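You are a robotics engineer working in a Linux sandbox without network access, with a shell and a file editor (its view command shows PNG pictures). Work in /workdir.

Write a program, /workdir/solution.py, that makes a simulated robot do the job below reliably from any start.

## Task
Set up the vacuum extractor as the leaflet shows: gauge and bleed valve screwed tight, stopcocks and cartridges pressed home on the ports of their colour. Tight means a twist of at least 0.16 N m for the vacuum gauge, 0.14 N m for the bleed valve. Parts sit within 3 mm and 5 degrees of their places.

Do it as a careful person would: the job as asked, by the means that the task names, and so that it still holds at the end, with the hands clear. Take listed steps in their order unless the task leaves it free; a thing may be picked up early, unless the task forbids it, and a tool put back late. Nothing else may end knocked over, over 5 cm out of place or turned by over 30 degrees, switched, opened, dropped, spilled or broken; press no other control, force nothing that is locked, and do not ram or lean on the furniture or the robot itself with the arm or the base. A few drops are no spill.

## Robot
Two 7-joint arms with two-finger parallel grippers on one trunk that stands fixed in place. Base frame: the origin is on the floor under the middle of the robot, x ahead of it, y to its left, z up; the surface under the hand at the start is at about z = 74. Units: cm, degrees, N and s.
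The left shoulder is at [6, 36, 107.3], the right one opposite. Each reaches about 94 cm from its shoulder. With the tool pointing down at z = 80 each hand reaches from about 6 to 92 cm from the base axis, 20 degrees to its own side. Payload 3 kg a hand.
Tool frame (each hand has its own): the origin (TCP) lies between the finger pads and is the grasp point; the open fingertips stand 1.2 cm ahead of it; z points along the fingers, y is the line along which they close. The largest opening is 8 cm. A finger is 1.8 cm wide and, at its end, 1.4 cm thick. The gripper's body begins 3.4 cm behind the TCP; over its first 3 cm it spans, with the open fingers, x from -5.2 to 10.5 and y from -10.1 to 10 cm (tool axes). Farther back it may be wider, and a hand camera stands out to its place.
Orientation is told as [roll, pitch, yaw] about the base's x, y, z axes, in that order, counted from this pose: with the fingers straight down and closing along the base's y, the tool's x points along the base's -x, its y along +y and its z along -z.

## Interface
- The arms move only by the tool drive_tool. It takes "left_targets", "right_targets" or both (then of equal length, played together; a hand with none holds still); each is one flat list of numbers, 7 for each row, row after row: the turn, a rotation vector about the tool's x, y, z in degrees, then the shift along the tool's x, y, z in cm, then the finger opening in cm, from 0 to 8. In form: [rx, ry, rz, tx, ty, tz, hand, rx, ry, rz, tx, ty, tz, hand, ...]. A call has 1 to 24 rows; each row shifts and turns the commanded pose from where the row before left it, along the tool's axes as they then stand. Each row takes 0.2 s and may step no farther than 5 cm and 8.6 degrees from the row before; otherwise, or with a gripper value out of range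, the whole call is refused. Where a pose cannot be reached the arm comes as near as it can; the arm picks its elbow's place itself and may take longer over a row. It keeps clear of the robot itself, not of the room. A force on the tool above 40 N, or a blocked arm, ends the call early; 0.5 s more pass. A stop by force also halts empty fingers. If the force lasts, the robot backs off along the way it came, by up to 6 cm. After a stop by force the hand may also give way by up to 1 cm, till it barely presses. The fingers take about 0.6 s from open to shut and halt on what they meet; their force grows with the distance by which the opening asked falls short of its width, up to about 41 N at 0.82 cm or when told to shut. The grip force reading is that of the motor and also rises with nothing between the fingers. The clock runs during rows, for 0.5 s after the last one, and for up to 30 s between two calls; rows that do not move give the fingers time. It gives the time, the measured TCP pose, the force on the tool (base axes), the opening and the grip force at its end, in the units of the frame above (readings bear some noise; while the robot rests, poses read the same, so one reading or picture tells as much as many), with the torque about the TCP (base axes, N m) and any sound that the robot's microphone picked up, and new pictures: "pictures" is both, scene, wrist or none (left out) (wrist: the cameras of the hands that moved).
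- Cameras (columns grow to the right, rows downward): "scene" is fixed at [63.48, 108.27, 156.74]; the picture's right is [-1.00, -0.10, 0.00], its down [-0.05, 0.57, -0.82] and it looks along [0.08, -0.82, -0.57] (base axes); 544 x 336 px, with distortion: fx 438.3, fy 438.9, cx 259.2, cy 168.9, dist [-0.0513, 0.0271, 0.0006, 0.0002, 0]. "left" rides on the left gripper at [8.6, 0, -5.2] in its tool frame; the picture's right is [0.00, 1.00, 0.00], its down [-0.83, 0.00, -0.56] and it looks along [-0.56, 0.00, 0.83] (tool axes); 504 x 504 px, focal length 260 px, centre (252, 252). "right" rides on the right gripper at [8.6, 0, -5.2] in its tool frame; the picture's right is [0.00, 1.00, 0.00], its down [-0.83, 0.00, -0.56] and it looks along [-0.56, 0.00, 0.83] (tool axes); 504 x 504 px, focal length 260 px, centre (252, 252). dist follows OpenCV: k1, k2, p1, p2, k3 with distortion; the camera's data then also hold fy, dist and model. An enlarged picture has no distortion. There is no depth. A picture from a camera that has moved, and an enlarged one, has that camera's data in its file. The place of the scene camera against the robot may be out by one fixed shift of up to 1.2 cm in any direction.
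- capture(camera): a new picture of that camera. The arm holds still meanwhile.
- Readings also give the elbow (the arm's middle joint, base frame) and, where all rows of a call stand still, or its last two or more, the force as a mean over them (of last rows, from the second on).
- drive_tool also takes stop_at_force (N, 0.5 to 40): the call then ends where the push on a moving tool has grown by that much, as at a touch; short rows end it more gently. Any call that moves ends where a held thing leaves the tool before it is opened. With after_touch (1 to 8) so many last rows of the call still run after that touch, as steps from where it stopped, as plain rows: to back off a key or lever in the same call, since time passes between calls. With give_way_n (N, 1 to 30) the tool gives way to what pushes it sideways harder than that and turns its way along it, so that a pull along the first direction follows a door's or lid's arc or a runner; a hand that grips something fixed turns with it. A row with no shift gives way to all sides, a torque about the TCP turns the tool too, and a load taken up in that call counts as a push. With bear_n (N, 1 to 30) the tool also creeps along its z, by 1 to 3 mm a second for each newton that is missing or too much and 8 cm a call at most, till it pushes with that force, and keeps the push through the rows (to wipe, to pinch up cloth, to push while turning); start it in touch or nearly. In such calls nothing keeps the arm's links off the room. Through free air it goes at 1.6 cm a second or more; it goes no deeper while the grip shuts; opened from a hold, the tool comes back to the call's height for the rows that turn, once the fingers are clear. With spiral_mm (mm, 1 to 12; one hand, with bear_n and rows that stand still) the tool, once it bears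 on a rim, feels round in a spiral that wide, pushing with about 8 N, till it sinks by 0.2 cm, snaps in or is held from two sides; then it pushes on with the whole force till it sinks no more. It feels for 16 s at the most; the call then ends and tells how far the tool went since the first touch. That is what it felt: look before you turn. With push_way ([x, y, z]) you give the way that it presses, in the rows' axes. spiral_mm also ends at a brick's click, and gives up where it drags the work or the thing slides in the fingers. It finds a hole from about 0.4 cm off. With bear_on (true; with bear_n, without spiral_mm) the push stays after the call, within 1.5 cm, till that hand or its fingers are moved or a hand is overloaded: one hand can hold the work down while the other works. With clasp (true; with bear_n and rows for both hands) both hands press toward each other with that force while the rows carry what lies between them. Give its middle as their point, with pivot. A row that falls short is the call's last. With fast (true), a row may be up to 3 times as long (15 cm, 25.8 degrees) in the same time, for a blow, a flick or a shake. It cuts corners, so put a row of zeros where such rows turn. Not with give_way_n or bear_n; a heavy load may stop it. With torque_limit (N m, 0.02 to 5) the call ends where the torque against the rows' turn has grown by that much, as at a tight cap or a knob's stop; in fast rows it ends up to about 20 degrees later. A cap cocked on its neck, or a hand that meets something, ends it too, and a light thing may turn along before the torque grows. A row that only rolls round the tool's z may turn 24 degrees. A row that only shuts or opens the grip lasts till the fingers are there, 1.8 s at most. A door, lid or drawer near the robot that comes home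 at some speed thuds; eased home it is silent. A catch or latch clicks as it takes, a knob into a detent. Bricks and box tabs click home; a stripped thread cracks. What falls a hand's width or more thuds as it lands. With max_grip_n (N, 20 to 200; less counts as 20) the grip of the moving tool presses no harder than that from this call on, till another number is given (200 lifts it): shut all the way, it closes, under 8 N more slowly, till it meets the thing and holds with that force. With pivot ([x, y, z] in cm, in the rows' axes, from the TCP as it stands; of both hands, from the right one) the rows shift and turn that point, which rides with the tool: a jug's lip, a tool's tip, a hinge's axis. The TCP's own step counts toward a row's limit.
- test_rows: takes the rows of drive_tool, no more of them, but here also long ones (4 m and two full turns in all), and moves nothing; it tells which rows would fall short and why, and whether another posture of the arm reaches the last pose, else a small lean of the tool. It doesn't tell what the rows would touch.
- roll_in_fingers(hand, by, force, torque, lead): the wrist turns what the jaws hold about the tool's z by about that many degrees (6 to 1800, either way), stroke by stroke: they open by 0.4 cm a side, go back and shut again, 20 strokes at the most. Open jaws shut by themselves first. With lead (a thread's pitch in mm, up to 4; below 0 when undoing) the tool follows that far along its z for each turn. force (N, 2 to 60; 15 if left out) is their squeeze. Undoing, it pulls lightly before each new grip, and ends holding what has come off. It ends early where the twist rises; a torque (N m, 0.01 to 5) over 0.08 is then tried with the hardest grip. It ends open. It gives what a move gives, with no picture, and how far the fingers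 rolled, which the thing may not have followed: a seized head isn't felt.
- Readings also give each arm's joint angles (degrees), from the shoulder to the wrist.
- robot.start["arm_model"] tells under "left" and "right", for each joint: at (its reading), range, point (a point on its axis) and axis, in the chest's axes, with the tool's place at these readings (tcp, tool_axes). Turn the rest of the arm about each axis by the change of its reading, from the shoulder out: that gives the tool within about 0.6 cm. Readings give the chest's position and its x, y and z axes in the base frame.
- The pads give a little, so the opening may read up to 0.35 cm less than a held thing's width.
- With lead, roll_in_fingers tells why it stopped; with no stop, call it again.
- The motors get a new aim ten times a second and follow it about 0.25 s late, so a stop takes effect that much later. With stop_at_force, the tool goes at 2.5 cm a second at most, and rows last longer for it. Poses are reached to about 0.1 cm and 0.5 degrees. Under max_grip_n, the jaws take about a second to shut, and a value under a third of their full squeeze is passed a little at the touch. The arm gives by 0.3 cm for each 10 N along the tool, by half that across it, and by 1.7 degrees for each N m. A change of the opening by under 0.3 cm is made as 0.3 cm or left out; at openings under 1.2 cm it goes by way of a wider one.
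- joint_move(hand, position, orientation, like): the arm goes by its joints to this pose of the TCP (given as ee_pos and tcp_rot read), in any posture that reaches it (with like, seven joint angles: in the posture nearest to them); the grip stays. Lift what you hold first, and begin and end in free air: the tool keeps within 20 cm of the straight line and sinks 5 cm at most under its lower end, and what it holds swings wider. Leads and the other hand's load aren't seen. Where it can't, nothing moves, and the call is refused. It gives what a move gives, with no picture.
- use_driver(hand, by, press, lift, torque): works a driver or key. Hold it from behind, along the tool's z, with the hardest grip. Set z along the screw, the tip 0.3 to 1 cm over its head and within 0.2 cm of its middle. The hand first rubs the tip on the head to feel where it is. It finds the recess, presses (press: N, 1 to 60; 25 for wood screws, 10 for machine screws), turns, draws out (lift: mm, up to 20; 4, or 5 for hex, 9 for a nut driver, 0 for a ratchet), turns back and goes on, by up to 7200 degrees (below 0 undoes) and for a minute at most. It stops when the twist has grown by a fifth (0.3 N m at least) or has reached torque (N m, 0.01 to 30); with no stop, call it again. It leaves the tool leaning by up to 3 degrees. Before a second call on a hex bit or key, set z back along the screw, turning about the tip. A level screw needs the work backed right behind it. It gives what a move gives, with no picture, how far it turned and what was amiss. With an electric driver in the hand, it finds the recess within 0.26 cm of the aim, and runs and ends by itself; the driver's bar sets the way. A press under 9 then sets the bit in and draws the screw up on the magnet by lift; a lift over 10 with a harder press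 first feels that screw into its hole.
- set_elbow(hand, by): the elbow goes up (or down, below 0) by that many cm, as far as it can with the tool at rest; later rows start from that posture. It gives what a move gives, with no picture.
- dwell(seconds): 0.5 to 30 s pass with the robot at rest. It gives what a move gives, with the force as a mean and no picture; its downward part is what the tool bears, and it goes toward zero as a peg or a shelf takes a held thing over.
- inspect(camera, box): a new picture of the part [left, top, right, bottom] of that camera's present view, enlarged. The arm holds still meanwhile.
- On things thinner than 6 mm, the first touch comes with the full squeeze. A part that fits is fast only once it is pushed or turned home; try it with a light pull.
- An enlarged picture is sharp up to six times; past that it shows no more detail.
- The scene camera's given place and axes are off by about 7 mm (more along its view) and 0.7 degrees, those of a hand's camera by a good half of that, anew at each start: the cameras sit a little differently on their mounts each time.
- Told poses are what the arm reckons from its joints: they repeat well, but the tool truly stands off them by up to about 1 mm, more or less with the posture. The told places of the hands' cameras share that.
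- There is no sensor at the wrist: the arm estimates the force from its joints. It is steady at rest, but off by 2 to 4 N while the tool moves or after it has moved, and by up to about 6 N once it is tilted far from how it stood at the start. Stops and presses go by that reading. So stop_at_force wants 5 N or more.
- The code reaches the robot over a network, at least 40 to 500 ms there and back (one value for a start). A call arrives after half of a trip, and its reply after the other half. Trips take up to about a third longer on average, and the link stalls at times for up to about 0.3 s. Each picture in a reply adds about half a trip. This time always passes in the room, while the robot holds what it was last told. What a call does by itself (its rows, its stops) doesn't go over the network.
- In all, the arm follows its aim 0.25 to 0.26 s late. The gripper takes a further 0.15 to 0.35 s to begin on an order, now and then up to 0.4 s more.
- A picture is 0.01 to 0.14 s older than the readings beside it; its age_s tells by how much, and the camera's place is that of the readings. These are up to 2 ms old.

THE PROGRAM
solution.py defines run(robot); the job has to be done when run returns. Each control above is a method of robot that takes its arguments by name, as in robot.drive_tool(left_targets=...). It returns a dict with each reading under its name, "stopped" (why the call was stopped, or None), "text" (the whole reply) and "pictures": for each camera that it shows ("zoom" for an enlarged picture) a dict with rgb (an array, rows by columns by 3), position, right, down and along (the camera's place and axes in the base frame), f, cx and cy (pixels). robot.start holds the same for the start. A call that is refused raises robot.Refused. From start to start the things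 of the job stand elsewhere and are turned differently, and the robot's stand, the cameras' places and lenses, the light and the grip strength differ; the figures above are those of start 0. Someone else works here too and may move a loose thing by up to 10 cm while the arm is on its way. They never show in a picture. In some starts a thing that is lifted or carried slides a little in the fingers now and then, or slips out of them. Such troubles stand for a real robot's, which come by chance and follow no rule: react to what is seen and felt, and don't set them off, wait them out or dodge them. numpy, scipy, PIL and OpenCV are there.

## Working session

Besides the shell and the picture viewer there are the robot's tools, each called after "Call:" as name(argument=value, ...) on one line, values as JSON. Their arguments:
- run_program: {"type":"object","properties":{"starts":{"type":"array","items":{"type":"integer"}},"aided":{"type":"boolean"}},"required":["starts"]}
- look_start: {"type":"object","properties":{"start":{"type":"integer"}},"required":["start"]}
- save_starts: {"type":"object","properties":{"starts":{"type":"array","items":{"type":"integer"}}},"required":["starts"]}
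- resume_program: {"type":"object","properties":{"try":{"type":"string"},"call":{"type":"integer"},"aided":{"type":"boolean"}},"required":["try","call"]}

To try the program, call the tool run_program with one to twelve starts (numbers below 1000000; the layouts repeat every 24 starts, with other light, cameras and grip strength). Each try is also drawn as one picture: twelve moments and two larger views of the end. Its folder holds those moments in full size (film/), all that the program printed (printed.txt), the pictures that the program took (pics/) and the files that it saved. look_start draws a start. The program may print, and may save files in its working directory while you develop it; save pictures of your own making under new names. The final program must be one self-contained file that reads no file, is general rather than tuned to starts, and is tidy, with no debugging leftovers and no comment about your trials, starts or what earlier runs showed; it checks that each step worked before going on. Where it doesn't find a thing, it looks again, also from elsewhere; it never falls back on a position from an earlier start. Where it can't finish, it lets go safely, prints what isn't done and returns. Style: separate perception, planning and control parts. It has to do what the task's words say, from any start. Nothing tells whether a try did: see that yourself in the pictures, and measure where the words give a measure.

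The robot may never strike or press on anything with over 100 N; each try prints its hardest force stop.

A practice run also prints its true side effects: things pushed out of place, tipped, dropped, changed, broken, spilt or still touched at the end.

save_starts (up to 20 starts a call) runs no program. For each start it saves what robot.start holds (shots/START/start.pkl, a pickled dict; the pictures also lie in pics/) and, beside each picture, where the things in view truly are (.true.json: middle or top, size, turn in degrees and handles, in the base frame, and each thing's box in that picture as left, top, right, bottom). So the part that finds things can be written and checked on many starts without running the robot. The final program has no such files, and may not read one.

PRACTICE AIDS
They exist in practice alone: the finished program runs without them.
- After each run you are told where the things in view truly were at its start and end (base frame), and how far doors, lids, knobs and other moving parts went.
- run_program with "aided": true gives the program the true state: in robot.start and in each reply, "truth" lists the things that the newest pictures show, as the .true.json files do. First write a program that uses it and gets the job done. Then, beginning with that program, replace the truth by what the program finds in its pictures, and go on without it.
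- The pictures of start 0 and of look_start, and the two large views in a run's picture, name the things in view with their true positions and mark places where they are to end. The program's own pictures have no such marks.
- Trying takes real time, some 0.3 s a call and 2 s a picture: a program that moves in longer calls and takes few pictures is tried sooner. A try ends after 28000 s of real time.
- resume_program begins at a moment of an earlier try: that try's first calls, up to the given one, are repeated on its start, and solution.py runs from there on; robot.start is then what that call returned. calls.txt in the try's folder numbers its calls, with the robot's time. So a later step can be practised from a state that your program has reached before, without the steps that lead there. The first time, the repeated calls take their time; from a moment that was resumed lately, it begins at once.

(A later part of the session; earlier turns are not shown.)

Call:
run_program(starts=[227,228,229,230,231,232,233,234,235,236,237,238])

```text
start 227: the program ran to its end; ended at 944 s after 353 calls; force stops 0; side effects: none; picture: runs/059_start227/film.png
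truly, at the start (base frame, cm): extractor tank middle [79.6, 5.1, 79.8], turned -71.0 degrees; collection rack middle [60.0, 37.0, 79.0], turned -88.0 degrees; collection tube middle [78.4, 43.1, 79.3], turned -79.0 degrees; collection tube middle [79.2, 38.6, 79.3], turned -79.0 degrees; collection tube middle [80.1, 34.2, 79.3], turned -79.0 degrees; collection tube middle [80.9, 29.8, 79.3], turned -79.0 degrees; extractor lid middle [61.1, -12.7, 76.6], turned -78.0 degrees; vacuum gauge middle [69.4, 30.1, 76.5], turned -101.0 degrees; bleed valve middle [68.2, 24.2, 76.4], turned -101.0 degrees; red stopcock middle [70.9, -25.0, 76.3], turned -95.0 degrees; yellow stopcock middle [71.7, -16.0, 76.3], turned -95.0 degrees; green stopcock middle [70.5, -29.5, 76.3], turned -95.0 degrees; blue stopcock middle [71.3, -20.5, 76.3], turned -95.0 degrees; red extraction cartridge middle [84.6, -17.0, 78.2], turned -102.0 degrees; yellow extraction cartridge middle [82.7, -25.8, 78.2], turned -102.0 degrees; green extraction cartridge middle [85.6, -12.6, 78.2], turned -102.0 degrees
truly, at the end (base frame, cm): extractor tank middle [67.8, 4.8, 79.8], turned -70.0 degrees; collection rack middle [67.9, 4.9, 80.0], turned -70.0 degrees; collection tube middle [66.9, 7.5, 80.2], turned -51.0 degrees; collection tube middle [68.9, 2.2, 80.2], turned -50.0 degrees; collection tube middle [65.5, 11.1, 80.2], turned -41.0 degrees; collection tube middle [70.2, -1.2, 80.2], turned -40.0 degrees; extractor lid middle [67.8, 4.8, 85.9], turned -70.0 degrees; vacuum gauge middle [64.3, 14.5, 89.4], turned -70.0 degrees; bleed valve middle [71.3, -5.0, 89.3], turned -96.0 degrees; red stopcock middle [65.2, 10.8, 88.7], turned -70.0 degrees; yellow stopcock middle [66.5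, 7.3, 88.7], turned -69.0 degrees; green stopcock middle [68.4, 2.0, 88.7], turned -71.0 degrees; blue stopcock middle [69.7, -1.6, 88.7], turned -69.0 degrees; red extraction cartridge middle [65.6, 11.0, 93.3], turned -81.0 degrees; yellow extraction cartridge middle [66.8, 7.4, 93.3], turned -80.0 degrees; green extraction cartridge middle [68.7, 2.1, 93.2], turned -151.0 degrees

start 228: the program ran to its end; ended at 892 s after 354 calls; force stops 0; side effects: none; picture: runs/059_start228/film.png
truly, at the start (base frame, cm): extractor tank middle [77.8, 9.3, 79.8], turned -98.0 degrees; collection rack middle [63.8, 29.7, 79.0], turned -95.0 degrees; collection tube middle [88.4, 40.0, 79.3], turned -103.0 degrees; collection tube middle [87.3, 35.6, 79.3], turned -103.0 degrees; collection tube middle [86.3, 31.3, 79.3], turned -103.0 degrees; collection tube middle [85.3, 26.9, 79.3], turned -103.0 degrees; extractor lid middle [59.4, -23.8, 76.6], turned -96.0 degrees; vacuum gauge middle [76.8, 36.1, 76.5], turned -91.0 degrees; bleed valve middle [76.7, 30.1, 76.4], turned -91.0 degrees; red stopcock middle [69.2, -24.3, 76.3], turned -94.0 degrees; yellow stopcock middle [69.9, -15.3, 76.3], turned -94.0 degrees; green stopcock middle [68.9, -28.8, 76.3], turned -94.0 degrees; blue stopcock middle [69.6, -19.8, 76.3], turned -94.0 degrees; red extraction cartridge middle [81.1, -17.1, 78.2], turned -70.0 degrees; yellow extraction cartridge middle [84.1, -25.5, 78.2], turned -70.0 degrees; green extraction cartridge middle [79.6, -12.8, 78.2], turned -70.0 degrees
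truly, at the end (base frame, cm): extractor tank middle [67.0, 2.2, 79.8], turned -110.0 degrees; collection rack middle [67.0, 2.2, 80.0], turned -110.0 degrees; collection tube middle [68.0, 4.8, 80.2], turned -75.0 degrees; collection tube middle [66.1, -0.4, 80.2], turned -70.0 degrees; extractor lid middle [66.9, 2.1, 85.9], turned -110.0 degrees; vacuum gauge middle [70.5, 11.9, 89.4], turned -110.0 degrees; bleed valve middle [63.3, -7.6, 89.3], turned -93.0 degrees; red stopcock middle [68.9, 8.5, 88.7], turned -110.0 degrees; yellow stopcock middle [67.5, 4.9, 88.7], turned -111.0 degrees; green stopcock middle [65.6, -0.4, 88.7], turned -110.0 degrees; blue stopcock middle [64.3, -3.9, 88.7], turned -109.0 degrees; red extraction cartridge middle [69.2, 8.3, 93.2], turned -30.0 degrees; yellow extraction cartridge middle [67.9, 4.8, 93.3], turned -70.0 degrees; green extraction cartridge middle [66.0, -0.5, 93.3], turned -70.0 degrees; blue extraction cartridge middle [64.6, -4.1, 93.3], turned -70.0 degrees; gauge block middle [76.7, 33.1, 74.8], turned -91.0 degrees

start 229: the program ran to its end; ended at 942 s after 372 calls; force stops 0; side effects: none; picture: runs/059_start229/film.png
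truly, at the start (base frame, cm): extractor tank middle [76.6, 2.8, 79.8], turned -74.0 degrees; collection rack middle [59.9, 35.3, 79.0], turned -83.0 degrees; collection tube middle [87.0, 32.3, 79.3], turned -120.0 degrees; collection tube middle [84.7, 28.4, 79.3], turned -120.0 degrees; collection tube middle [82.5, 24.5, 79.3], turned -120.0 degrees; collection tube middle [80.2, 20.6, 79.3], turned -120.0 degrees; extractor lid middle [62.3, -13.4, 76.6], turned -91.0 degrees; vacuum gauge middle [71.9, 26.2, 76.5], turned -115.0 degrees; bleed valve middle [69.4, 20.7, 76.4], turned -115.0 degrees; red stopcock middle [70.0, -25.6, 76.3], turned -88.0 degrees; yellow stopcock middle [69.8, -16.6, 76.3], turned -88.0 degrees; green stopcock middle [70.2, -30.1, 76.3], turned -88.0 degrees; blue stopcock middle [69.9, -21.1, 76.3], turned -88.0 degrees; red extraction cartridge middle [84.4, -19.1, 78.2], turned -124.0 degrees; yellow extraction cartridge middle [79.4, -26.6, 78.2], turned -124.0 degrees; green extraction cartridge middle [86.9, -15.4, 78.2], turned -124.0 degrees
truly, at the end (base frame, cm): extractor tank middle [58.0, 12.9, 79.8], turned -90.0 degrees; collection rack middle [58.1, 12.8, 80.0], turned -90.0 degrees; collection tube middle [58.2, 15.7, 80.2], turned -79.0 degrees; collection tube middle [58.1, 10.0, 80.2], turned -129.0 degrees; collection tube middle [58.1, 19.4, 80.2], turned -90.0 degrees; collection tube middle [58.1, 6.2, 80.2], turned -100.0 degrees; extractor lid middle [58.1, 12.8, 85.9], turned -90.0 degrees; vacuum gauge middle [58.0, 23.2, 89.4], turned -90.0 degrees; bleed valve middle [58.1, 2.4, 89.3], turned -20.0 degrees; red stopcock middle [57.7, 19.4, 88.7], turned -90.0 degrees; yellow stopcock middle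 [57.7, 15.6, 88.7], turned -89.0 degrees; green stopcock middle [57.7, 10.0, 88.7], turned -90.0 degrees; blue stopcock middle [57.7, 6.2, 88.7], turned -89.0 degrees; red extraction cartridge middle [58.1, 19.4, 93.2], turned -170.0 degrees; yellow extraction cartridge middle [58.1, 15.6, 93.2], turned -120.0 degrees; green extraction cartridge middle [58.1, 10.0, 93.3], turned 160.0 degrees

start 230: the program ran to its end; ended at 907 s after 355 calls; force stops 0; side effects: none; picture: runs/059_start230/film.png
truly, at the start (base frame, cm): extractor tank middle [77.8, 2.6, 79.8], turned -109.0 degrees; collection rack middle [65.5, 31.8, 79.0], turned -100.0 degrees; collection tube middle [86.1, 37.4, 79.3], turned -88.0 degrees; collection tube middle [86.2, 32.9, 79.3], turned -88.0 degrees; collection tube middle [86.4, 28.4, 79.3], turned -88.0 degrees; collection tube middle [86.6, 23.9, 79.3], turned -88.0 degrees; extractor lid middle [58.4, -22.5, 76.6], turned -90.0 degrees; vacuum gauge middle [79.2, 25.7, 76.5], turned -113.0 degrees; bleed valve middle [76.8, 20.2, 76.4], turned -113.0 degrees; red stopcock middle [65.7, -20.7, 76.3], turned -92.0 degrees; yellow stopcock middle [66.0, -11.7, 76.3], turned -92.0 degrees; green stopcock middle [65.6, -25.2, 76.3], turned -92.0 degrees; blue stopcock middle [65.9, -16.2, 76.3], turned -92.0 degrees; red extraction cartridge middle [80.7, -21.7, 78.2], turned -86.0 degrees; yellow extraction cartridge middle [81.4, -30.7, 78.2], turned -86.0 degrees; green extraction cartridge middle [80.4, -17.2, 78.2], turned -86.0 degrees
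truly, at the end (base frame, cm): extractor tank middle [62.9, 5.0, 79.8], turned -110.0 degrees; collection rack middle [63.0, 5.0, 80.0], turned -110.0 degrees; collection tube middle [63.9, 7.7, 80.2], turned -60.0 degrees; collection tube middle [62.0, 2.4, 80.2], turned -60.0 degrees; collection tube middle [65.2, 11.3, 80.2], turned 40.0 degrees; collection tube middle [60.7, -1.1, 80.2], turned 40.0 degrees; extractor lid middle [62.8, 5.0, 85.9], turned -110.0 degrees; vacuum gauge middle [66.4, 14.7, 89.4], turned -110.0 degrees; bleed valve middle [59.2, -4.8, 89.3], turned -81.0 degrees; red stopcock middle [64.7, 11.3, 88.7], turned -110.0 degrees; yellow stopcock middle [63.4, 7.7, 88.7], turned -110.0 degrees; green stopcock middle [61.5, 2.5, 88.7], turned -110.0 degrees; blue stopcock middle [60.2, -1.1, 88.7], turned -110.0 degrees; red extraction cartridge middle [65.1, 11.2, 93.3], turned -90.0 degrees; yellow extraction cartridge middle [63.8, 7.6, 93.2], turned -90.0 degrees; green extraction cartridge middle [61.9, 2.3, 93.3], turned -90.0 degrees

start 231: the program ran to its end; ended at 889 s after 356 calls; force stops 0; side effects: none; picture: runs/059_start231/film.png
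truly, at the start (base frame, cm): extractor tank middle [70.6, 5.0, 79.8], turned -106.0 degrees; collection rack middle [59.2, 32.2, 79.0], turned -87.0 degrees; collection tube middle [83.9, 38.8, 79.3], turned -87.0 degrees; collection tube middle [84.1, 34.3, 79.3], turned -87.0 degrees; collection tube middle [84.3, 29.8, 79.3], turned -87.0 degrees; collection tube middle [84.6, 25.3, 79.3], turned -87.0 degrees; extractor lid middle [62.0, -25.8, 76.6], turned -96.0 degrees; vacuum gauge middle [68.5, 35.7, 76.5], turned -82.0 degrees; bleed valve middle [69.3, 29.8, 76.4], turned -82.0 degrees; red stopcock middle [75.6, -25.8, 76.3], turned -80.0 degrees; yellow stopcock middle [73.9, -16.9, 76.3], turned -80.0 degrees; green stopcock middle [76.4, -30.2, 76.3], turned -80.0 degrees; blue stopcock middle [74.8, -21.3, 76.3], turned -80.0 degrees; red extraction cartridge middle [88.3, -17.8, 78.2], turned -117.0 degrees; yellow extraction cartridge middle [84.2, -25.8, 78.2], turned -117.0 degrees; green extraction cartridge middle [90.4, -13.8, 78.2], turned -117.0 degrees
truly, at the end (base frame, cm): extractor tank middle [67.9, 1.9, 79.8], turned -100.0 degrees; collection rack middle [67.9, 1.9, 80.0], turned -100.0 degrees; collection tube middle [67.4, -0.9, 80.2], turned -89.0 degrees; collection tube middle [69.2, 8.4, 80.2], turned -111.0 degrees; collection tube middle [66.7, -4.6, 80.2], turned 21.0 degrees; extractor lid middle [68.0, 2.0, 85.9], turned -100.0 degrees; vacuum gauge middle [69.7, 12.2, 89.4], turned -99.0 degrees; bleed valve middle [66.2, -8.3, 89.3], turned -80.0 degrees; red stopcock middle [68.7, 8.6, 88.7], turned -99.0 degrees; yellow stopcock middle [68.1, 4.8, 88.7], turned -100.0 degrees; green stopcock middle [67.1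, -0.7, 88.7], turned -101.0 degrees; blue stopcock middle [66.5, -4.4, 88.7], turned -100.0 degrees; red extraction cartridge middle [69.1, 8.5, 93.3], turned -80.0 degrees; yellow extraction cartridge middle [68.5, 4.8, 93.3], turned -109.0 degrees; green extraction cartridge middle [67.5, -0.8, 93.3], turned -1.0 degrees; blue extraction cartridge middle [66.9, -4.5, 93.2], turned 160.0 degrees

start 232: the program ran to its end; ended at 1008 s after 406 calls; force stops 0; side effects: none; picture: runs/059_start232/film.png
truly, at the start (base frame, cm): extractor tank middle [73.2, 9.9, 79.8], turned -88.0 degrees; collection rack middle [58.8, 34.0, 79.0], turned -93.0 degrees; collection tube middle [83.3, 33.8, 79.3], turned -88.0 degrees; collection tube middle [83.4, 29.3, 79.3], turned -88.0 degrees; collection tube middle [83.6, 24.8, 79.3], turned -88.0 degrees; collection tube middle [83.8, 20.3, 79.3], turned -88.0 degrees; extractor lid middle [62.2, -28.8, 76.6], turned -76.0 degrees; vacuum gauge middle [70.7, 36.1, 76.5], turned -107.0 degrees; bleed valve middle [69.0, 30.4, 76.4], turned -107.0 degrees; red stopcock middle [73.2, -18.2, 76.3], turned -100.0 degrees; yellow stopcock middle [74.9, -9.3, 76.3], turned -100.0 degrees; green stopcock middle [72.4, -22.6, 76.3], turned -100.0 degrees; blue stopcock middle [74.0, -13.8, 76.3], turned -100.0 degrees; red extraction cartridge middle [86.3, -20.2, 78.2], turned -57.0 degrees; yellow extraction cartridge middle [91.2, -27.7, 78.2], turned -57.0 degrees; green extraction cartridge middle [83.8, -16.4, 78.2], turned -57.0 degrees
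truly, at the end (base frame, cm): extractor tank middle [65.9, 8.9, 79.8], turned -70.0 degrees; collection rack middle [66.1, 8.9, 80.0], turned -70.0 degrees; collection tube middle [65.2, 11.6, 80.2], turned -52.0 degrees; collection tube middle [67.0, 6.3, 80.2], turned -60.0 degrees; collection tube middle [63.8, 15.2, 80.2], turned -50.0 degrees; collection tube middle [68.3, 2.8, 80.2], turned -59.0 degrees; extractor lid middle [66.0, 8.9, 85.9], turned -70.0 degrees; vacuum gauge middle [62.4, 18.7, 89.4], turned -70.0 degrees; bleed valve middle [69.5, -0.9, 89.3], turned -110.0 degrees; red stopcock middle [63.4, 15.0, 88.7], turned -70.0 degrees; yellow stopcock middle [64.6, 11.4, 88.7], turned -70.0 degrees; green stopcock middle [66.5, 6.1, 88.7], turned -71.0 degrees; blue stopcock middle [67.8, 2.6, 88.7], turned -69.0 degrees; red extraction cartridge middle [63.7, 15.1, 93.3], turned -60.0 degrees; yellow extraction cartridge middle [65.0, 11.5, 93.2], turned 60.0 degrees; green extraction cartridge middle [66.9, 6.3, 93.3], turned -131.0 degrees
the tube stopped 6.1 cm short of its seat
the tube does not go in
the tube stopped 3.6 cm short of its seat
the tube stopped 0.9 cm short of its seat

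start 233: the program ran to its end; ended at 860 s after 352 calls; force stops 0; side effects: none; picture: runs/059_start233/film.png
truly, at the start (base frame, cm): extractor tank middle [74.7, 5.7, 79.8], turned -109.0 degrees; collection rack middle [61.8, 34.6, 79.0], turned -97.0 degrees; collection tube middle [82.2, 38.5, 79.3], turned -103.0 degrees; collection tube middle [81.2, 34.1, 79.3], turned -103.0 degrees; collection tube middle [80.2, 29.7, 79.3], turned -103.0 degrees; collection tube middle [79.2, 25.3, 79.3], turned -103.0 degrees; extractor lid middle [60.3, -26.3, 76.6], turned -88.0 degrees; vacuum gauge middle [71.9, 28.6, 76.5], turned -95.0 degrees; bleed valve middle [71.4, 22.6, 76.4], turned -95.0 degrees; red stopcock middle [73.7, -20.8, 76.3], turned -94.0 degrees; yellow stopcock middle [74.2, -11.8, 76.3], turned -94.0 degrees; green stopcock middle [73.4, -25.3, 76.3], turned -94.0 degrees; blue stopcock middle [74.0, -16.3, 76.3], turned -94.0 degrees; red extraction cartridge middle [82.0, -22.1, 78.2], turned -86.0 degrees; yellow extraction cartridge middle [82.7, -31.1, 78.2], turned -86.0 degrees; green extraction cartridge middle [81.6, -17.6, 78.2], turned -86.0 degrees
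truly, at the end (base frame, cm): extractor tank middle [64.0, 5.1, 79.8], turned -110.0 degrees; collection rack middle [64.1, 5.0, 80.0], turned -110.0 degrees; collection tube middle [65.1, 7.5, 80.2], turned -110.0 degrees; collection tube middle [63.1, 2.3, 80.2], turned -110.0 degrees; collection tube middle [66.3, 11.1, 80.2], turned -100.0 degrees; collection tube middle [61.7, -1.3, 80.2], turned -100.0 degrees; extractor lid middle [64.1, 5.1, 85.9], turned -110.0 degrees; vacuum gauge middle [67.7, 14.9, 89.4], turned -110.0 degrees; bleed valve middle [60.5, -4.6, 89.3], turned -71.0 degrees; red stopcock middle [66.0, 11.4, 88.7], turned -110.0 degrees; yellow stopcock middle [64.7, 7.9, 88.7], turned -110.0 degrees; green stopcock middle [62.8, 2.6, 88.7], turned -111.0 degrees; blue stopcock middle [61.5, -0.9, 88.7], turned -110.0 degrees; red extraction cartridge middle [66.4, 11.3, 93.2], turned -41.0 degrees; yellow extraction cartridge middle [65.1, 7.8, 93.3], turned -91.0 degrees; green extraction cartridge middle [63.1, 2.5, 93.3], turned -90.0 degrees

start 234: the program ran to its end; ended at 842 s after 356 calls; force stops 0; side effects: none; picture: runs/059_start234/film.png
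truly, at the start (base frame, cm): extractor tank middle [76.9, 2.6, 79.8], turned -70.0 degrees; collection rack middle [60.4, 28.1, 79.0], turned -79.0 degrees; collection tube middle [83.0, 34.1, 79.3], turned -85.0 degrees; collection tube middle [83.4, 29.7, 79.3], turned -85.0 degrees; collection tube middle [83.7, 25.2, 79.3], turned -85.0 degrees; collection tube middle [84.1, 20.7, 79.3], turned -85.0 degrees; extractor lid middle [62.0, -26.0, 76.6], turned -90.0 degrees; vacuum gauge middle [75.9, 33.6, 76.5], turned -113.0 degrees; bleed valve middle [73.7, 28.0, 76.4], turned -113.0 degrees; red stopcock middle [74.1, -26.0, 76.3], turned -59.0 degrees; yellow stopcock middle [69.5, -18.3, 76.3], turned -59.0 degrees; green stopcock middle [76.4, -29.9, 76.3], turned -59.0 degrees; blue stopcock middle [71.8, -22.1, 76.3], turned -59.0 degrees; red extraction cartridge middle [86.8, -18.9, 78.2], turned -98.0 degrees; yellow extraction cartridge middle [85.6, -27.8, 78.2], turned -98.0 degrees; green extraction cartridge middle [87.4, -14.5, 78.2], turned -98.0 degrees
truly, at the end (base frame, cm): extractor tank middle [68.0, 3.0, 79.8], turned -80.0 degrees; collection rack middle [68.1, 3.0, 80.0], turned -80.0 degrees; collection tube middle [67.6, 5.8, 80.2], turned -69.0 degrees; collection tube middle [68.5, 0.2, 80.2], turned -69.0 degrees; collection tube middle [66.9, 9.5, 80.2], turned -89.0 degrees; collection tube middle [69.3, -3.4, 80.2], turned -141.0 degrees; extractor lid middle [68.1, 3.0, 85.9], turned -80.0 degrees; vacuum gauge middle [66.2, 13.2, 89.4], turned -80.0 degrees; bleed valve middle [69.9, -7.2, 89.3], turned -140.0 degrees; red stopcock middle [66.5, 9.4, 88.7], turned -80.0 degrees; yellow stopcock middle [67.2, 5.7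, 88.7], turned -80.0 degrees; green stopcock middle [68.2, 0.2, 88.7], turned -81.0 degrees; blue stopcock middle [68.8, -3.6, 88.7], turned -80.0 degrees; red extraction cartridge middle [66.9, 9.5, 93.2], turned -80.0 degrees; yellow extraction cartridge middle [67.6, 5.8, 93.2], turned -60.0 degrees; green extraction cartridge middle [68.6, 0.2, 93.2], turned -170.0 degrees

start 235: the program ran to its end; ended at 936 s after 352 calls; force stops 0; side effects: none; picture: runs/059_start235/film.png
truly, at the start (base frame, cm): extractor tank middle [71.6, 4.7, 79.8], turned -86.0 degrees; collection rack middle [60.3, 30.1, 79.0], turned -92.0 degrees; collection tube middle [81.2, 39.2, 79.3], turned -93.0 degrees; collection tube middle [81.1, 34.7, 79.3], turned -93.0 degrees; collection tube middle [80.9, 30.2, 79.3], turned -93.0 degrees; collection tube middle [80.7, 25.7, 79.3], turned -93.0 degrees; extractor lid middle [63.4, -27.6, 76.6], turned -101.0 degrees; vacuum gauge middle [70.4, 32.7, 76.5], turned -80.0 degrees; bleed valve middle [71.5, 26.8, 76.4], turned -80.0 degrees; red stopcock middle [73.0, -24.2, 76.3], turned -91.0 degrees; yellow stopcock middle [73.2, -15.2, 76.3], turned -91.0 degrees; green stopcock middle [72.9, -28.7, 76.3], turned -91.0 degrees; blue stopcock middle [73.1, -19.7, 76.3], turned -91.0 degrees; red extraction cartridge middle [82.1, -13.9, 78.2], turned -81.0 degrees; yellow extraction cartridge middle [83.6, -22.8, 78.2], turned -81.0 degrees; green extraction cartridge middle [81.4, -9.5, 78.2], turned -81.0 degrees
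truly, at the end (base frame, cm): extractor tank middle [67.9, 5.1, 79.8], turned -80.0 degrees; collection rack middle [67.9, 5.1, 80.0], turned -80.0 degrees; collection tube middle [67.4, 7.8, 80.2], turned -69.0 degrees; collection tube middle [68.4, 2.3, 80.2], turned -66.0 degrees; collection tube middle [66.8, 11.6, 80.2], turned -54.0 degrees; collection tube middle [69.1, -1.4, 80.2], turned -63.0 degrees; extractor lid middle [68.0, 5.0, 85.9], turned -80.0 degrees; vacuum gauge middle [66.2, 15.3, 89.4], turned -80.0 degrees; bleed valve middle [69.8, -5.2, 89.3], turned -80.0 degrees; red stopcock middle [66.4, 11.4, 88.7], turned -79.0 degrees; yellow stopcock middle [67.1, 7.7, 88.7], turned -79.0 degrees; green stopcock middle [68.1, 2.2, 88.7], turned -80.0 degrees; blue stopcock middle [68.7, -1.6, 88.7], turned -79.0 degrees; red extraction cartridge middle [66.8, 11.5, 93.3], turned -80.0 degrees; yellow extraction cartridge middle [67.5, 7.8, 93.3], turned -70.0 degrees; green extraction cartridge middle [68.5, 2.3, 93.3], turned -160.0 degrees

start 236: the program ran to its end; ended at 839 s after 355 calls; force stops 0; side effects: none; picture: runs/059_start236/film.png
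truly, at the start (base frame, cm): extractor tank middle [78.2, 6.8, 79.8], turned -118.0 degrees; collection rack middle [57.6, 33.5, 79.0], turned -91.0 degrees; collection tube middle [87.8, 41.0, 79.3], turned -99.0 degrees; collection tube middle [87.1, 36.5, 79.3], turned -99.0 degrees; collection tube middle [86.4, 32.1, 79.3], turned -99.0 degrees; collection tube middle [85.7, 27.6, 79.3], turned -99.0 degrees; extractor lid middle [59.9, -15.7, 76.6], turned -86.0 degrees; vacuum gauge middle [74.0, 33.3, 76.5], turned -71.0 degrees; bleed valve middle [75.9, 27.6, 76.4], turned -71.0 degrees; red stopcock middle [70.2, -26.6, 76.3], turned -88.0 degrees; yellow stopcock middle [69.9, -17.6, 76.3], turned -88.0 degrees; green stopcock middle [70.4, -31.0, 76.3], turned -88.0 degrees; blue stopcock middle [70.0, -22.1, 76.3], turned -88.0 degrees; red extraction cartridge middle [79.3, -24.3, 78.2], turned -97.0 degrees; yellow extraction cartridge middle [78.2, -33.2, 78.2], turned -97.0 degrees; green extraction cartridge middle [79.9, -19.8, 78.2], turned -97.0 degrees
truly, at the end (base frame, cm): extractor tank middle [67.8, 5.0, 79.8], turned -80.0 degrees; collection rack middle [67.9, 5.1, 80.0], turned -80.0 degrees; collection tube middle [67.5, 7.8, 80.2], turned -40.0 degrees; collection tube middle [68.4, 2.3, 80.2], turned -130.0 degrees; collection tube middle [66.9, 11.6, 80.2], turned -50.0 degrees; collection tube middle [69.1, -1.4, 80.2], turned -70.0 degrees; extractor lid middle [67.7, 5.0, 85.9], turned -80.0 degrees; vacuum gauge middle [66.0, 15.3, 89.4], turned -81.0 degrees; bleed valve middle [69.5, -5.2, 89.3], turned -71.0 degrees; red stopcock middle [66.2, 11.5, 88.7], turned -80.0 degrees; yellow stopcock middle [66.9, 7.7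, 88.7], turned -80.0 degrees; green stopcock middle [67.8, 2.2, 88.7], turned -81.0 degrees; blue stopcock middle [68.5, -1.5, 88.7], turned -80.0 degrees; red extraction cartridge middle [66.6, 11.6, 93.2], turned 0.0 degrees; yellow extraction cartridge middle [67.2, 7.8, 93.4], turned -90.0 degrees; green extraction cartridge middle [68.2, 2.3, 93.3], turned -100.0 degrees

start 237: the program ran to its end; ended at 850 s after 361 calls; force stops 0; side effects: none; picture: runs/059_start237/film.png
truly, at the start (base frame, cm): extractor tank middle [71.0, 8.9, 79.8], turned -86.0 degrees; collection rack middle [60.5, 32.4, 79.0], turned -88.0 degrees; collection tube middle [81.0, 41.1, 79.3], turned -54.0 degrees; collection tube middle [83.7, 37.5, 79.3], turned -54.0 degrees; collection tube middle [86.4, 33.8, 79.3], turned -54.0 degrees; collection tube middle [89.0, 30.2, 79.3], turned -54.0 degrees; extractor lid middle [59.3, -25.3, 76.6], turned -89.0 degrees; vacuum gauge middle [71.7, 33.2, 76.5], turned -107.0 degrees; bleed valve middle [69.9, 27.4, 76.4], turned -107.0 degrees; red stopcock middle [68.1, -20.4, 76.3], turned -88.0 degrees; yellow stopcock middle [67.9, -11.4, 76.3], turned -88.0 degrees; green stopcock middle [68.2, -24.9, 76.3], turned -88.0 degrees; blue stopcock middle [68.0, -15.9, 76.3], turned -88.0 degrees; red extraction cartridge middle [86.5, -13.5, 78.2], turned -117.0 degrees; yellow extraction cartridge middle [82.5, -21.6, 78.2], turned -117.0 degrees; green extraction cartridge middle [88.6, -9.5, 78.2], turned -117.0 degrees
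truly, at the end (base frame, cm): extractor tank middle [64.9, 4.9, 79.8], turned -110.0 degrees; collection rack middle [65.0, 5.0, 80.0], turned -110.0 degrees; collection tube middle [66.0, 7.6, 80.2], turned -60.0 degrees; collection tube middle [64.0, 2.3, 80.2], turned -60.0 degrees; collection tube middle [67.3, 11.2, 80.2], turned -30.0 degrees; collection tube middle [62.7, -1.2, 80.2], turned 59.0 degrees; extractor lid middle [64.9, 4.9, 85.9], turned -110.0 degrees; vacuum gauge middle [68.4, 14.7, 89.4], turned -110.0 degrees; bleed valve middle [61.3, -4.9, 89.3], turned -114.0 degrees; red stopcock middle [66.8, 11.2, 88.7], turned -110.0 degrees; yellow stopcock middle [65.5, 7.6, 88.7], turned -110.0 degrees; green stopcock middle [63.5, 2.4, 88.7], turned -109.0 degrees; blue stopcock middle [62.2, -1.2, 88.7], turned -110.0 degrees; red extraction cartridge middle [67.1, 11.1, 93.2], turned -90.0 degrees; yellow extraction cartridge middle [65.8, 7.5, 93.3], turned -120.0 degrees; green extraction cartridge middle [63.9, 2.2, 93.2], turned 11.0 degrees

start 238: the program ran to its end; ended at 123 s after 47 calls; force stops 0; side effects: none; picture: runs/059_start238/film.png
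truly, at the start (base frame, cm): extractor tank middle [75.7, 4.8, 79.8], turned -68.0 degrees; collection rack middle [58.2, 30.5, 79.0], turned -90.0 degrees; collection tube middle [84.2, 39.6, 79.3], turned -91.0 degrees; collection tube middle [84.1, 35.1, 79.3], turned -91.0 degrees; collection tube middle [84.1, 30.6, 79.3], turned -91.0 degrees; collection tube middle [84.0, 26.1, 79.3], turned -91.0 degrees; extractor lid middle [58.8, -21.1, 76.6], turned -95.0 degrees; vacuum gauge middle [70.7, 37.4, 76.5], turned -63.0 degrees; bleed valve middle [73.5, 32.1, 76.4], turned -63.0 degrees; red stopcock middle [76.3, -26.7, 76.3], turned -60.0 degrees; yellow stopcock middle [71.9, -18.9, 76.3], turned -60.0 degrees; green stopcock middle [78.6, -30.6, 76.3], turned -60.0 degrees; blue stopcock middle [74.1, -22.8, 76.3], turned -60.0 degrees; red extraction cartridge middle [86.9, -19.0, 78.2], turned -98.0 degrees; yellow extraction cartridge middle [85.7, -27.9, 78.2], turned -98.0 degrees; green extraction cartridge middle [87.5, -14.5, 78.2], turned -98.0 degrees
truly, at the end (base frame, cm): extractor tank middle [75.7, 4.8, 79.8], turned -68.0 degrees; collection rack middle [58.2, 30.5, 79.0], turned -90.0 degrees; collection tube middle [84.2, 39.6, 79.3], turned -91.0 degrees; collection tube middle [84.1, 35.1, 79.3], turned -91.0 degrees; collection tube middle [84.1, 30.6, 79.3], turned -91.0 degrees; collection tube middle [84.0, 26.1, 79.3], turned -91.0 degrees; extractor lid middle [58.8, -21.1, 76.6], turned -95.0 degrees; vacuum gauge middle [70.7, 37.4, 76.5], turned -63.0 degrees; bleed valve middle [73.5, 32.1, 76.4], turned -63.0 degrees; red stopcock middle [76.3, -26.7, 76.3], turned -60.0 degrees; yellow stopcock middle [71.9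, -18.9, 76.3], turned -60.0 degrees; green stopcock middle [78.6, -30.6, 76.3], turned -60.0 degrees; blue stopcock middle [74.1, -22.8, 76.3], turned -60.0 degrees; red extraction cartridge middle [86.9, -19.0, 78.2], turned -98.0 degrees; yellow extraction cartridge middle [85.7, -27.9, 78.2], turned -98.0 degrees; green extraction cartridge middle [87.5, -14.5, 78.2], turned -98.0 degrees
the rack is not to be found; not done: finding the things, the rack, the tubes, the lid, the gauge and the bleed valve, the stopcocks, the cartridges
```

```bash
cd /workdir; ls runs/059_start238/pics | tr '\n' ' '; cat runs/059_start238/calls.txt | tail -22 | tr '\n' ';'; cat mont.py; sed -n 1,125p src/2_perception.py
```

```text
000_left.json 000_left.png 000_right.json 000_right.png 000_scene.json 000_scene.png 004_zoom.json 004_zoom.png 007_zoom.json 007_zoom.png 009_zoom.json 009_zoom.png 012_zoom.json 012_zoom.png 014_zoom.json 014_zoom.png 017_zoom.json 017_zoom.png 020_zoom.json 020_zoom.png 023_zoom.json 023_zoom.png 026_zoom.json 026_zoom.png 028_zoom.json 028_zoom.png 031_zoom.json 031_zoom.png 035_zoom.json 035_zoom.png 037_zoom.json 037_zoom.png 040_zoom.json 040_zoom.png 042_zoom.json 042_zoom.png 045_zoom.json 045_zoom.png 047_zoom.json 047_zoom.png 051_zoom.json 051_zoom.png 054_zoom.json 054_zoom.png 057_zoom.json 057_zoom.png 061_zoom.json 061_zoom.png 26 64.9 s inspect;27 69.7 s drive_tool;28 69.8 s inspect;29 75.7 s drive_tool;30 75.7 s inspect;31 80.5 s drive_tool;32 80.5 s inspect;33 85.0 s drive_tool;34 85.0 s inspect;35 89.6 s drive_tool;36 89.7 s inspect;37 95.6 s drive_tool;38 97.3 s drive_tool;39 97.4 s inspect;40 102.2 s drive_tool;41 102.3 s inspect;42 108.2 s drive_tool;43 108.3 s inspect;44 115.6 s drive_tool;45 117.2 s drive_tool;46 117.3 s inspect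;47 123.1 s drive_tool;import sys, glob
from PIL import Image, ImageDraw
run, lo, hi = sys.argv[1], int(sys.argv[2]), int(sys.argv[3]); W = int(sys.argv[4]) if len(sys.argv) > 4 else 250; cols = 1750 // W
fs = [f for f in sorted(glob.glob(f'runs/{run}/pics/*.png')) if lo <= int(f.split('/')[-1].split('_')[0]) <= hi]
im = Image.new('RGB', (W*cols, W*((len(fs)+cols-1)//cols)))
for i,f in enumerate(fs):
    p = Image.open(f).convert('RGB').resize((W,W)); ImageDraw.Draw(p).text((3,3), f.split('/')[-1][:3], fill=(255,255,0)); im.paste(p, (W*(i%cols), W*(i//cols)))
im.save('tmp/m.png')


# ======================================================================
# Perception
# ======================================================================

class View:
    """A picture with its camera, and the things known to stand in the way."""

    def __init__(self, picture, correction, screens=()):
        self.rgb = picture["rgb"]
        self.smooth = cv2.GaussianBlur(self.rgb.astype(np.float32), (0, 0), 0.8)
        self.told = camera_pose(picture)
        self.pose = self.told @ correction
        self.focal = picture["f"]
        self.centre = np.array([picture["cx"], picture["cy"]]) - 0.5
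        self.size = np.array(self.rgb.shape[1::-1])
        self.screens = list(screens)
        self.fields = {}

    @property
    def eye(self):
        return self.pose[:3, 3]

    def project(self, points):
        local = (points - self.eye) @ self.pose[:3, :3]
        return self.centre + self.focal * local[..., :2] / np.maximum(local[..., 2:], 0.1)

    def normals(self, points, tangents):
        along = self.project(points + 0.01 * tangents) - self.project(points)
        along /= np.linalg.norm(along, axis=-1, keepdims=True) + 1e-12
        return np.stack([-along[..., 1], along[..., 0]], -1)

    def scale(self, point):
        """Pixels per cm at a point."""
        return self.focal / max(1.0, (point - self.eye) @ self.pose[:3, 2])

    def shows(self, points):
        pixels = self.project(points)
        return ((pixels > 3) & (pixels < self.size - 4)).all(1) & ~hidden(points, self.eye, self.screens)

    def edges(self, shape, pose):
        """The edge points of a shape that show in this picture, with their tangents."""
        points, tangents = shape.edges(apply(inv(pose), self.eye))
        points, tangents = apply(pose, points), tangents @ pose[:3, :3].T
        shown = self.shows(points)
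        return points[shown], tangents[shown]

    def field(self, blur=0.0):
        """Edge directions as doubled angles; the length saturates at 1 with the contrast."""
        if not self.fields:
            gx, gy = (cv2.Sobel(self.smooth, cv2.CV_32F, *order, scale=1 / 8) for order in ((1, 0), (0, 1)))
            field = np.dstack([(gx * gx - gy * gy).sum(2), (2 * gx * gy).sum(2)])
            power = np.linalg.norm(field, axis=2, keepdims=True)
            self.fields[0] = field / (power + max(6.0, 10 * float(np.median(power))))
        blur = round(2 * blur) / 2
        if blur not in self.fields:
            self.fields[blur] = cv2.GaussianBlur(self.fields[0], (0, 0), blur)
        return self.fields[blur]

    def colours(self, points):
        """The colours at those of the points that show."""
        pixels = np.rint(self.project(points[self.shows(points)])).astype(int)
        return self.smooth[pixels[:, 1], pixels[:, 0]]


def hidden(points, eye, screens, margin=0.04):
    """Which of the points lie behind one of the screens, given as (shape, pose)."""
    behind = np.zeros(len(points), bool)
    for shape, pose in screens:
        back = inv(pose)
        behind |= shape.hides(apply(back, points), apply(back, eye), margin)
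    return behind


def screens_of(things):
    return [(thing.shape, thing.pose) for thing in things]


def camera_pose(picture):
    pose = frame(*picture["position"])
    axes = np.column_stack([picture["right"], picture["down"], picture["along"]])
    pose[:3, :3] = Rotation.from_matrix(axes).as_matrix()
    return pose


def sweep(view, shape, pose, shifts, blur, most=160):
    """How well the picture's edges agree with the shape, for each shift of its pose."""
    points, tangents = view.edges(shape, pose)
    if len(points) < 8:
        return np.zeros(len(shifts))
    some = np.unique(np.linspace(0, len(points) - 1, most).astype(int))
    points, tangents = points[some], tangents[some]
    axes = view.pose[:3, :3]
    local, offsets = np.float32((points - view.eye) @ axes), np.float32(shifts @ axes)
    zoom = np.float32(view.focal) / np.maximum(offsets[:, 2:] + local[:, 2], np.float32(0.1))
    u, v = ((offsets[:, k:k + 1] + local[:, k]) * zoom + np.float32(view.centre[k]) for k in (0, 1))
    seen = cv2.remap(view.field(blur), u, v, cv2.INTER_LINEAR).reshape(len(shifts), -1)
    return seen @ np.float32(doubled(view.normals(points, tangents))).ravel() / len(points)


def doubled(directions):
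    return np.c_[directions[:, 0] ** 2 - directions[:, 1] ** 2, 2 * directions.prod(1)]


def candidates(views, shape, poses, spans, steps, count=1, axes=np.eye(3), alike=10):
    """Those of the poses, each shifted along the axes within the spans, that agree best with the pictures.

    Of neighbours that differ by less than the angle alike, only the best is given.
    """
    steps = np.broadcast_to(steps, len(spans))
    ranges = (np.arange(-limit, limit + 1) for limit in np.rint(spans / steps))
    grid = np.stack(np.meshgrid(*ranges), -1).reshape(-1, len(spans))
    shifts = grid * steps @ axes[:len(spans)]
    blurs = [0.45 * steps[0] * view.scale(apply(poses[0], shape.points.mean(0))) for view in views]
    scores = np.array([sum(sweep(view, shape, pose, shifts, blur) for view, blur in zip(views, blurs))
                       for pose in poses])
    turns = Rotation.from_matrix(np.array(poses)[:, :3, :3])
    found = []
    for _ in range(count):
        row, column = np.unravel_index(scores.argmax(), scores.shape)
        found.append(moved(poses[row], shifts[column]))
        similar = np.degrees((turns[row].inv() * turns).magnitude()) <= alike
        scores[np.ix_(similar, np.linalg.norm(grid - grid[column], axis=1) < 2.5 + alike // 30)] = -np.inf
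    return found
```

```bash
cd /workdir && sed -n 186,320p src/2_perception.py
```

```text
def fit(views, shape, guess, trust, slack=0.25, about=None):
    """The pose that lays the shape's edges on the pictures', from a guess that is off by up to the slack."""
    about = upright(guess) if about is None else about
    prior = np.diag(1 / np.array(trust, float))
    motion, pose = np.zeros(6), guess
    for share in (1, 1, 0.6, 0.6, 0.3, 0.3, 0.15, 0.1, 0, 0):
        blocks = [edge_equations(view, shape, pose, max(2.5, share * slack * view.scale(pose[:3, 3])),
                                 [about @ frame(*motion[:3])]) for view in views]
        matrix = np.vstack([block[0] for block in blocks] + [prior])
        wanted = np.concatenate([block[1] for block in blocks] + [-prior @ motion])
        motion = motion + np.linalg.lstsq(matrix, wanted, rcond=None)[0]
        pose = about @ twist(motion) @ inv(about) @ guess
    return pose


def edge_marks(views, shape, pose):
    """For each edge point of the shape that shows, how well its picture bears it out: 1 at best."""
    marks = [np.zeros(0)]
    for view in views:
        points, tangents = view.edges(shape, pose)
        if len(points):
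            seen = cv2.remap(view.field(), np.float32(view.project(points))[None], None, cv2.INTER_LINEAR)[0]
            marks.append((seen * doubled(view.normals(points, tangents))).sum(1))
    return np.concatenate(marks)


def agreement(views, shape, pose):
    """The share, roughly, of the shape's edges that the pictures bear out."""
    marks = edge_marks(views, shape, pose)
    return float(marks.sum() / max(len(marks), 30))


def lever_spin(views, lever, pose):
    """The angle by which the pictures clearly show a part's lever to be turned from the pose."""
    def evidence(spin):
        turned = pose @ turn(0, 0, spin)
        if apply(turned, lever.points.mean(0))[2] < BENCH - 0.05:
            return -np.inf
        return (edge_marks(views, lever, turned) - 0.3).sum() + 4 * (spin == 0)

    return max(range(0, 360, 4), key=evidence)


def standing(pose):
    return frame(*pose[:2, 3], BENCH, yaw_of(pose))


def best_fit(views, shape, guesses, trust, slack, about=None):
    """The agreement and the pose of the best fit; the first guess has the benefit of the doubt."""
    poses = [fit(views, shape, guess, trust, slack, about) for guess in guesses]
    marks = [agreement(views, shape, pose) for pose in poses]
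    pose = poses[np.argmax(np.add(marks, 0.05 * (np.arange(len(marks)) == 0)))]
    if shape.lever and (spin := lever_spin(views, shape.lever, pose)):
        pose = fit(views, shape, pose @ turn(0, 0, spin), trust, slack / 3, about)
    return agreement(views, shape, pose), pose


def fit_standing(view, shape, pose):
    """Agreement and pose of a thing that stands on the bench within about 2 cm of a pose."""
    pose = standing(pose)
    rough = candidates([view], shape, spun(pose, range(-5, 6)), (2, 2), 0.2)[0]
    return best_fit([view], shape, [pose, rough], STANDING, 0.25)


def fit_uncalibrated(view, shape, pose):
    """Agreement and pose of a standing thing as a camera shows it whose place may be off in any direction."""
    rough = candidates([view], shape, spun(pose, range(-4, 5)), (4.8, 4.8, 2.1), 0.3, 3)
    return best_fit([view], shape, rough, (3, 3, 1, 1, 1, 20), 0.4)


def fit_held(view, shape, pose, tool):
    """Agreement and pose of a part that may have slid, swung and turned between the pads."""
    def guesses(angles, spans, steps, count, alike=10):
        poses = [tool @ turn(*rotation) @ inv(tool) @ pose for rotation in itertools.product(*angles)]
        return candidates([view], shape, poses, spans, steps, count, (tool @ turn(0, -55, 0))[:3, [0, 2, 1]].T, alike)

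    rocked = guesses(((0, -1, 1, -2, 2), (0,), (0,)), (0.25, 0.2, 0.2), (0.05, 0.2, 0.04), 2)
    swung = guesses(((0,), np.arange(-15, 15.1, 1.5), (0,)), (1.4, 1.4, 0.15), (0.08, 0.2, 0.05), 8)
    best = best_fit([view], shape, [*rocked, pose, *swung], (0.3, 0.08, 0.3, 1, 3, 1.5), 0.15, tool)
    if best[0] > 0.65:
        return best
    turned = guesses(((0, -3, 3), range(-24, 25, 4), range(-12, 13, 2)), (1.2, 1.2, 0.15), 0.15, 6, 4)
    other = best_fit([view], shape, turned, (0.3, 0.08, 0.3, 2, 3, 3), 0.15, tool)
    return other if other[0] > best[0] + 0.12 else best


def search_bench(view, shape, middle, spans):
    """Where on the bench a thing that faces the robot shows best: (agreement, pose), the best first."""
    found = []
    for rough in candidates([view], shape, spun(frame(*middle, BENCH), range(-170, -9, 4)), spans, 0.55, 12):
        near = candidates([view], shape, spun(rough, np.arange(-4, 4.1, 1.33)), (0.6, 0.6), 0.15)
        found.append(best_fit([view], shape, near, (3, 3, 0.2, 0.2, 0.2, 20), 0.3))
    return sorted(found, key=first, reverse=True)


def calibrate(groups, shape, poses):
    """The correction of a hand camera's mount, from groups of views of one standing thing.

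    The views of a group differ only by a turn of the wrist. The poses are the thing's as each
    view shows it by the told mount. Gives the correction and the thing's pose.
    """
    views = [view for group in groups for view in group]
    seen = [inv(view.told) @ pose for view, pose in zip(views, poses)]
    corners = np.array(list(itertools.product((-8, 8), (-3, 3), (0, 6))), float)
    start = frame(*np.mean([pose[:2, 3] for pose in poses], 0), BENCH, yaw_of(poses[0]))
    trust = np.r_[[0.6] * 3, [0.6] * 3, 5, 5, 0.01, 0.1, 0.1, 20, ([0.04] * 3 + [0.06] * 3) * len(groups)]
    values = np.zeros(len(trust))
    for reach in (None, None, 8, 5, 4, 3, 2.5, 2.5, 2.5):
        correction, pose = twist(values[:6]), start @ twist(values[6:12])
        matrix, wanted = [np.diag(1 / trust)], [-values / trust]
        for index, group in enumerate(groups):
            columns = np.r_[:12, 12 + 6 * index:18 + 6 * index]
            there = pose @ twist(values[columns[12:]])
            for view in group:
                view.pose = view.told @ correction
                frames = [view.pose, there, there]
                if reach is None:
                    shown = apply(view.pose @ seen[views.index(view)], corners)
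                    block, error = point_equations(apply(there, corners), shown, frames)
                else:
                    block, error = edge_equations(view, shape, there, reach, frames)
                rows = np.zeros((len(error), len(values)))
                rows[:, columns] = block * np.repeat([-1, 1, 1], 6)
                matrix.append(rows)
                wanted.append(error)
        values = values + np.linalg.lstsq(np.vstack(matrix), np.concatenate(wanted), rcond=None)[0]
    return twist(values[:6]), start @ twist(values[6:12])


def point_equations(points, targets, frames):
    """Linear equations for the small motions, in the frames, that bring points onto targets."""
    pull, spots = np.tile(np.eye(3), (len(points), 1)) / 0.15, np.repeat(points, 3, 0)
    columns = []
    for about in frames:
```

```bash
cd /workdir && python mont.py 059_start238 28 61 430; cp runs/059_start238/pics/000_left.png tmp/l.png
```

```text
(no output)
```

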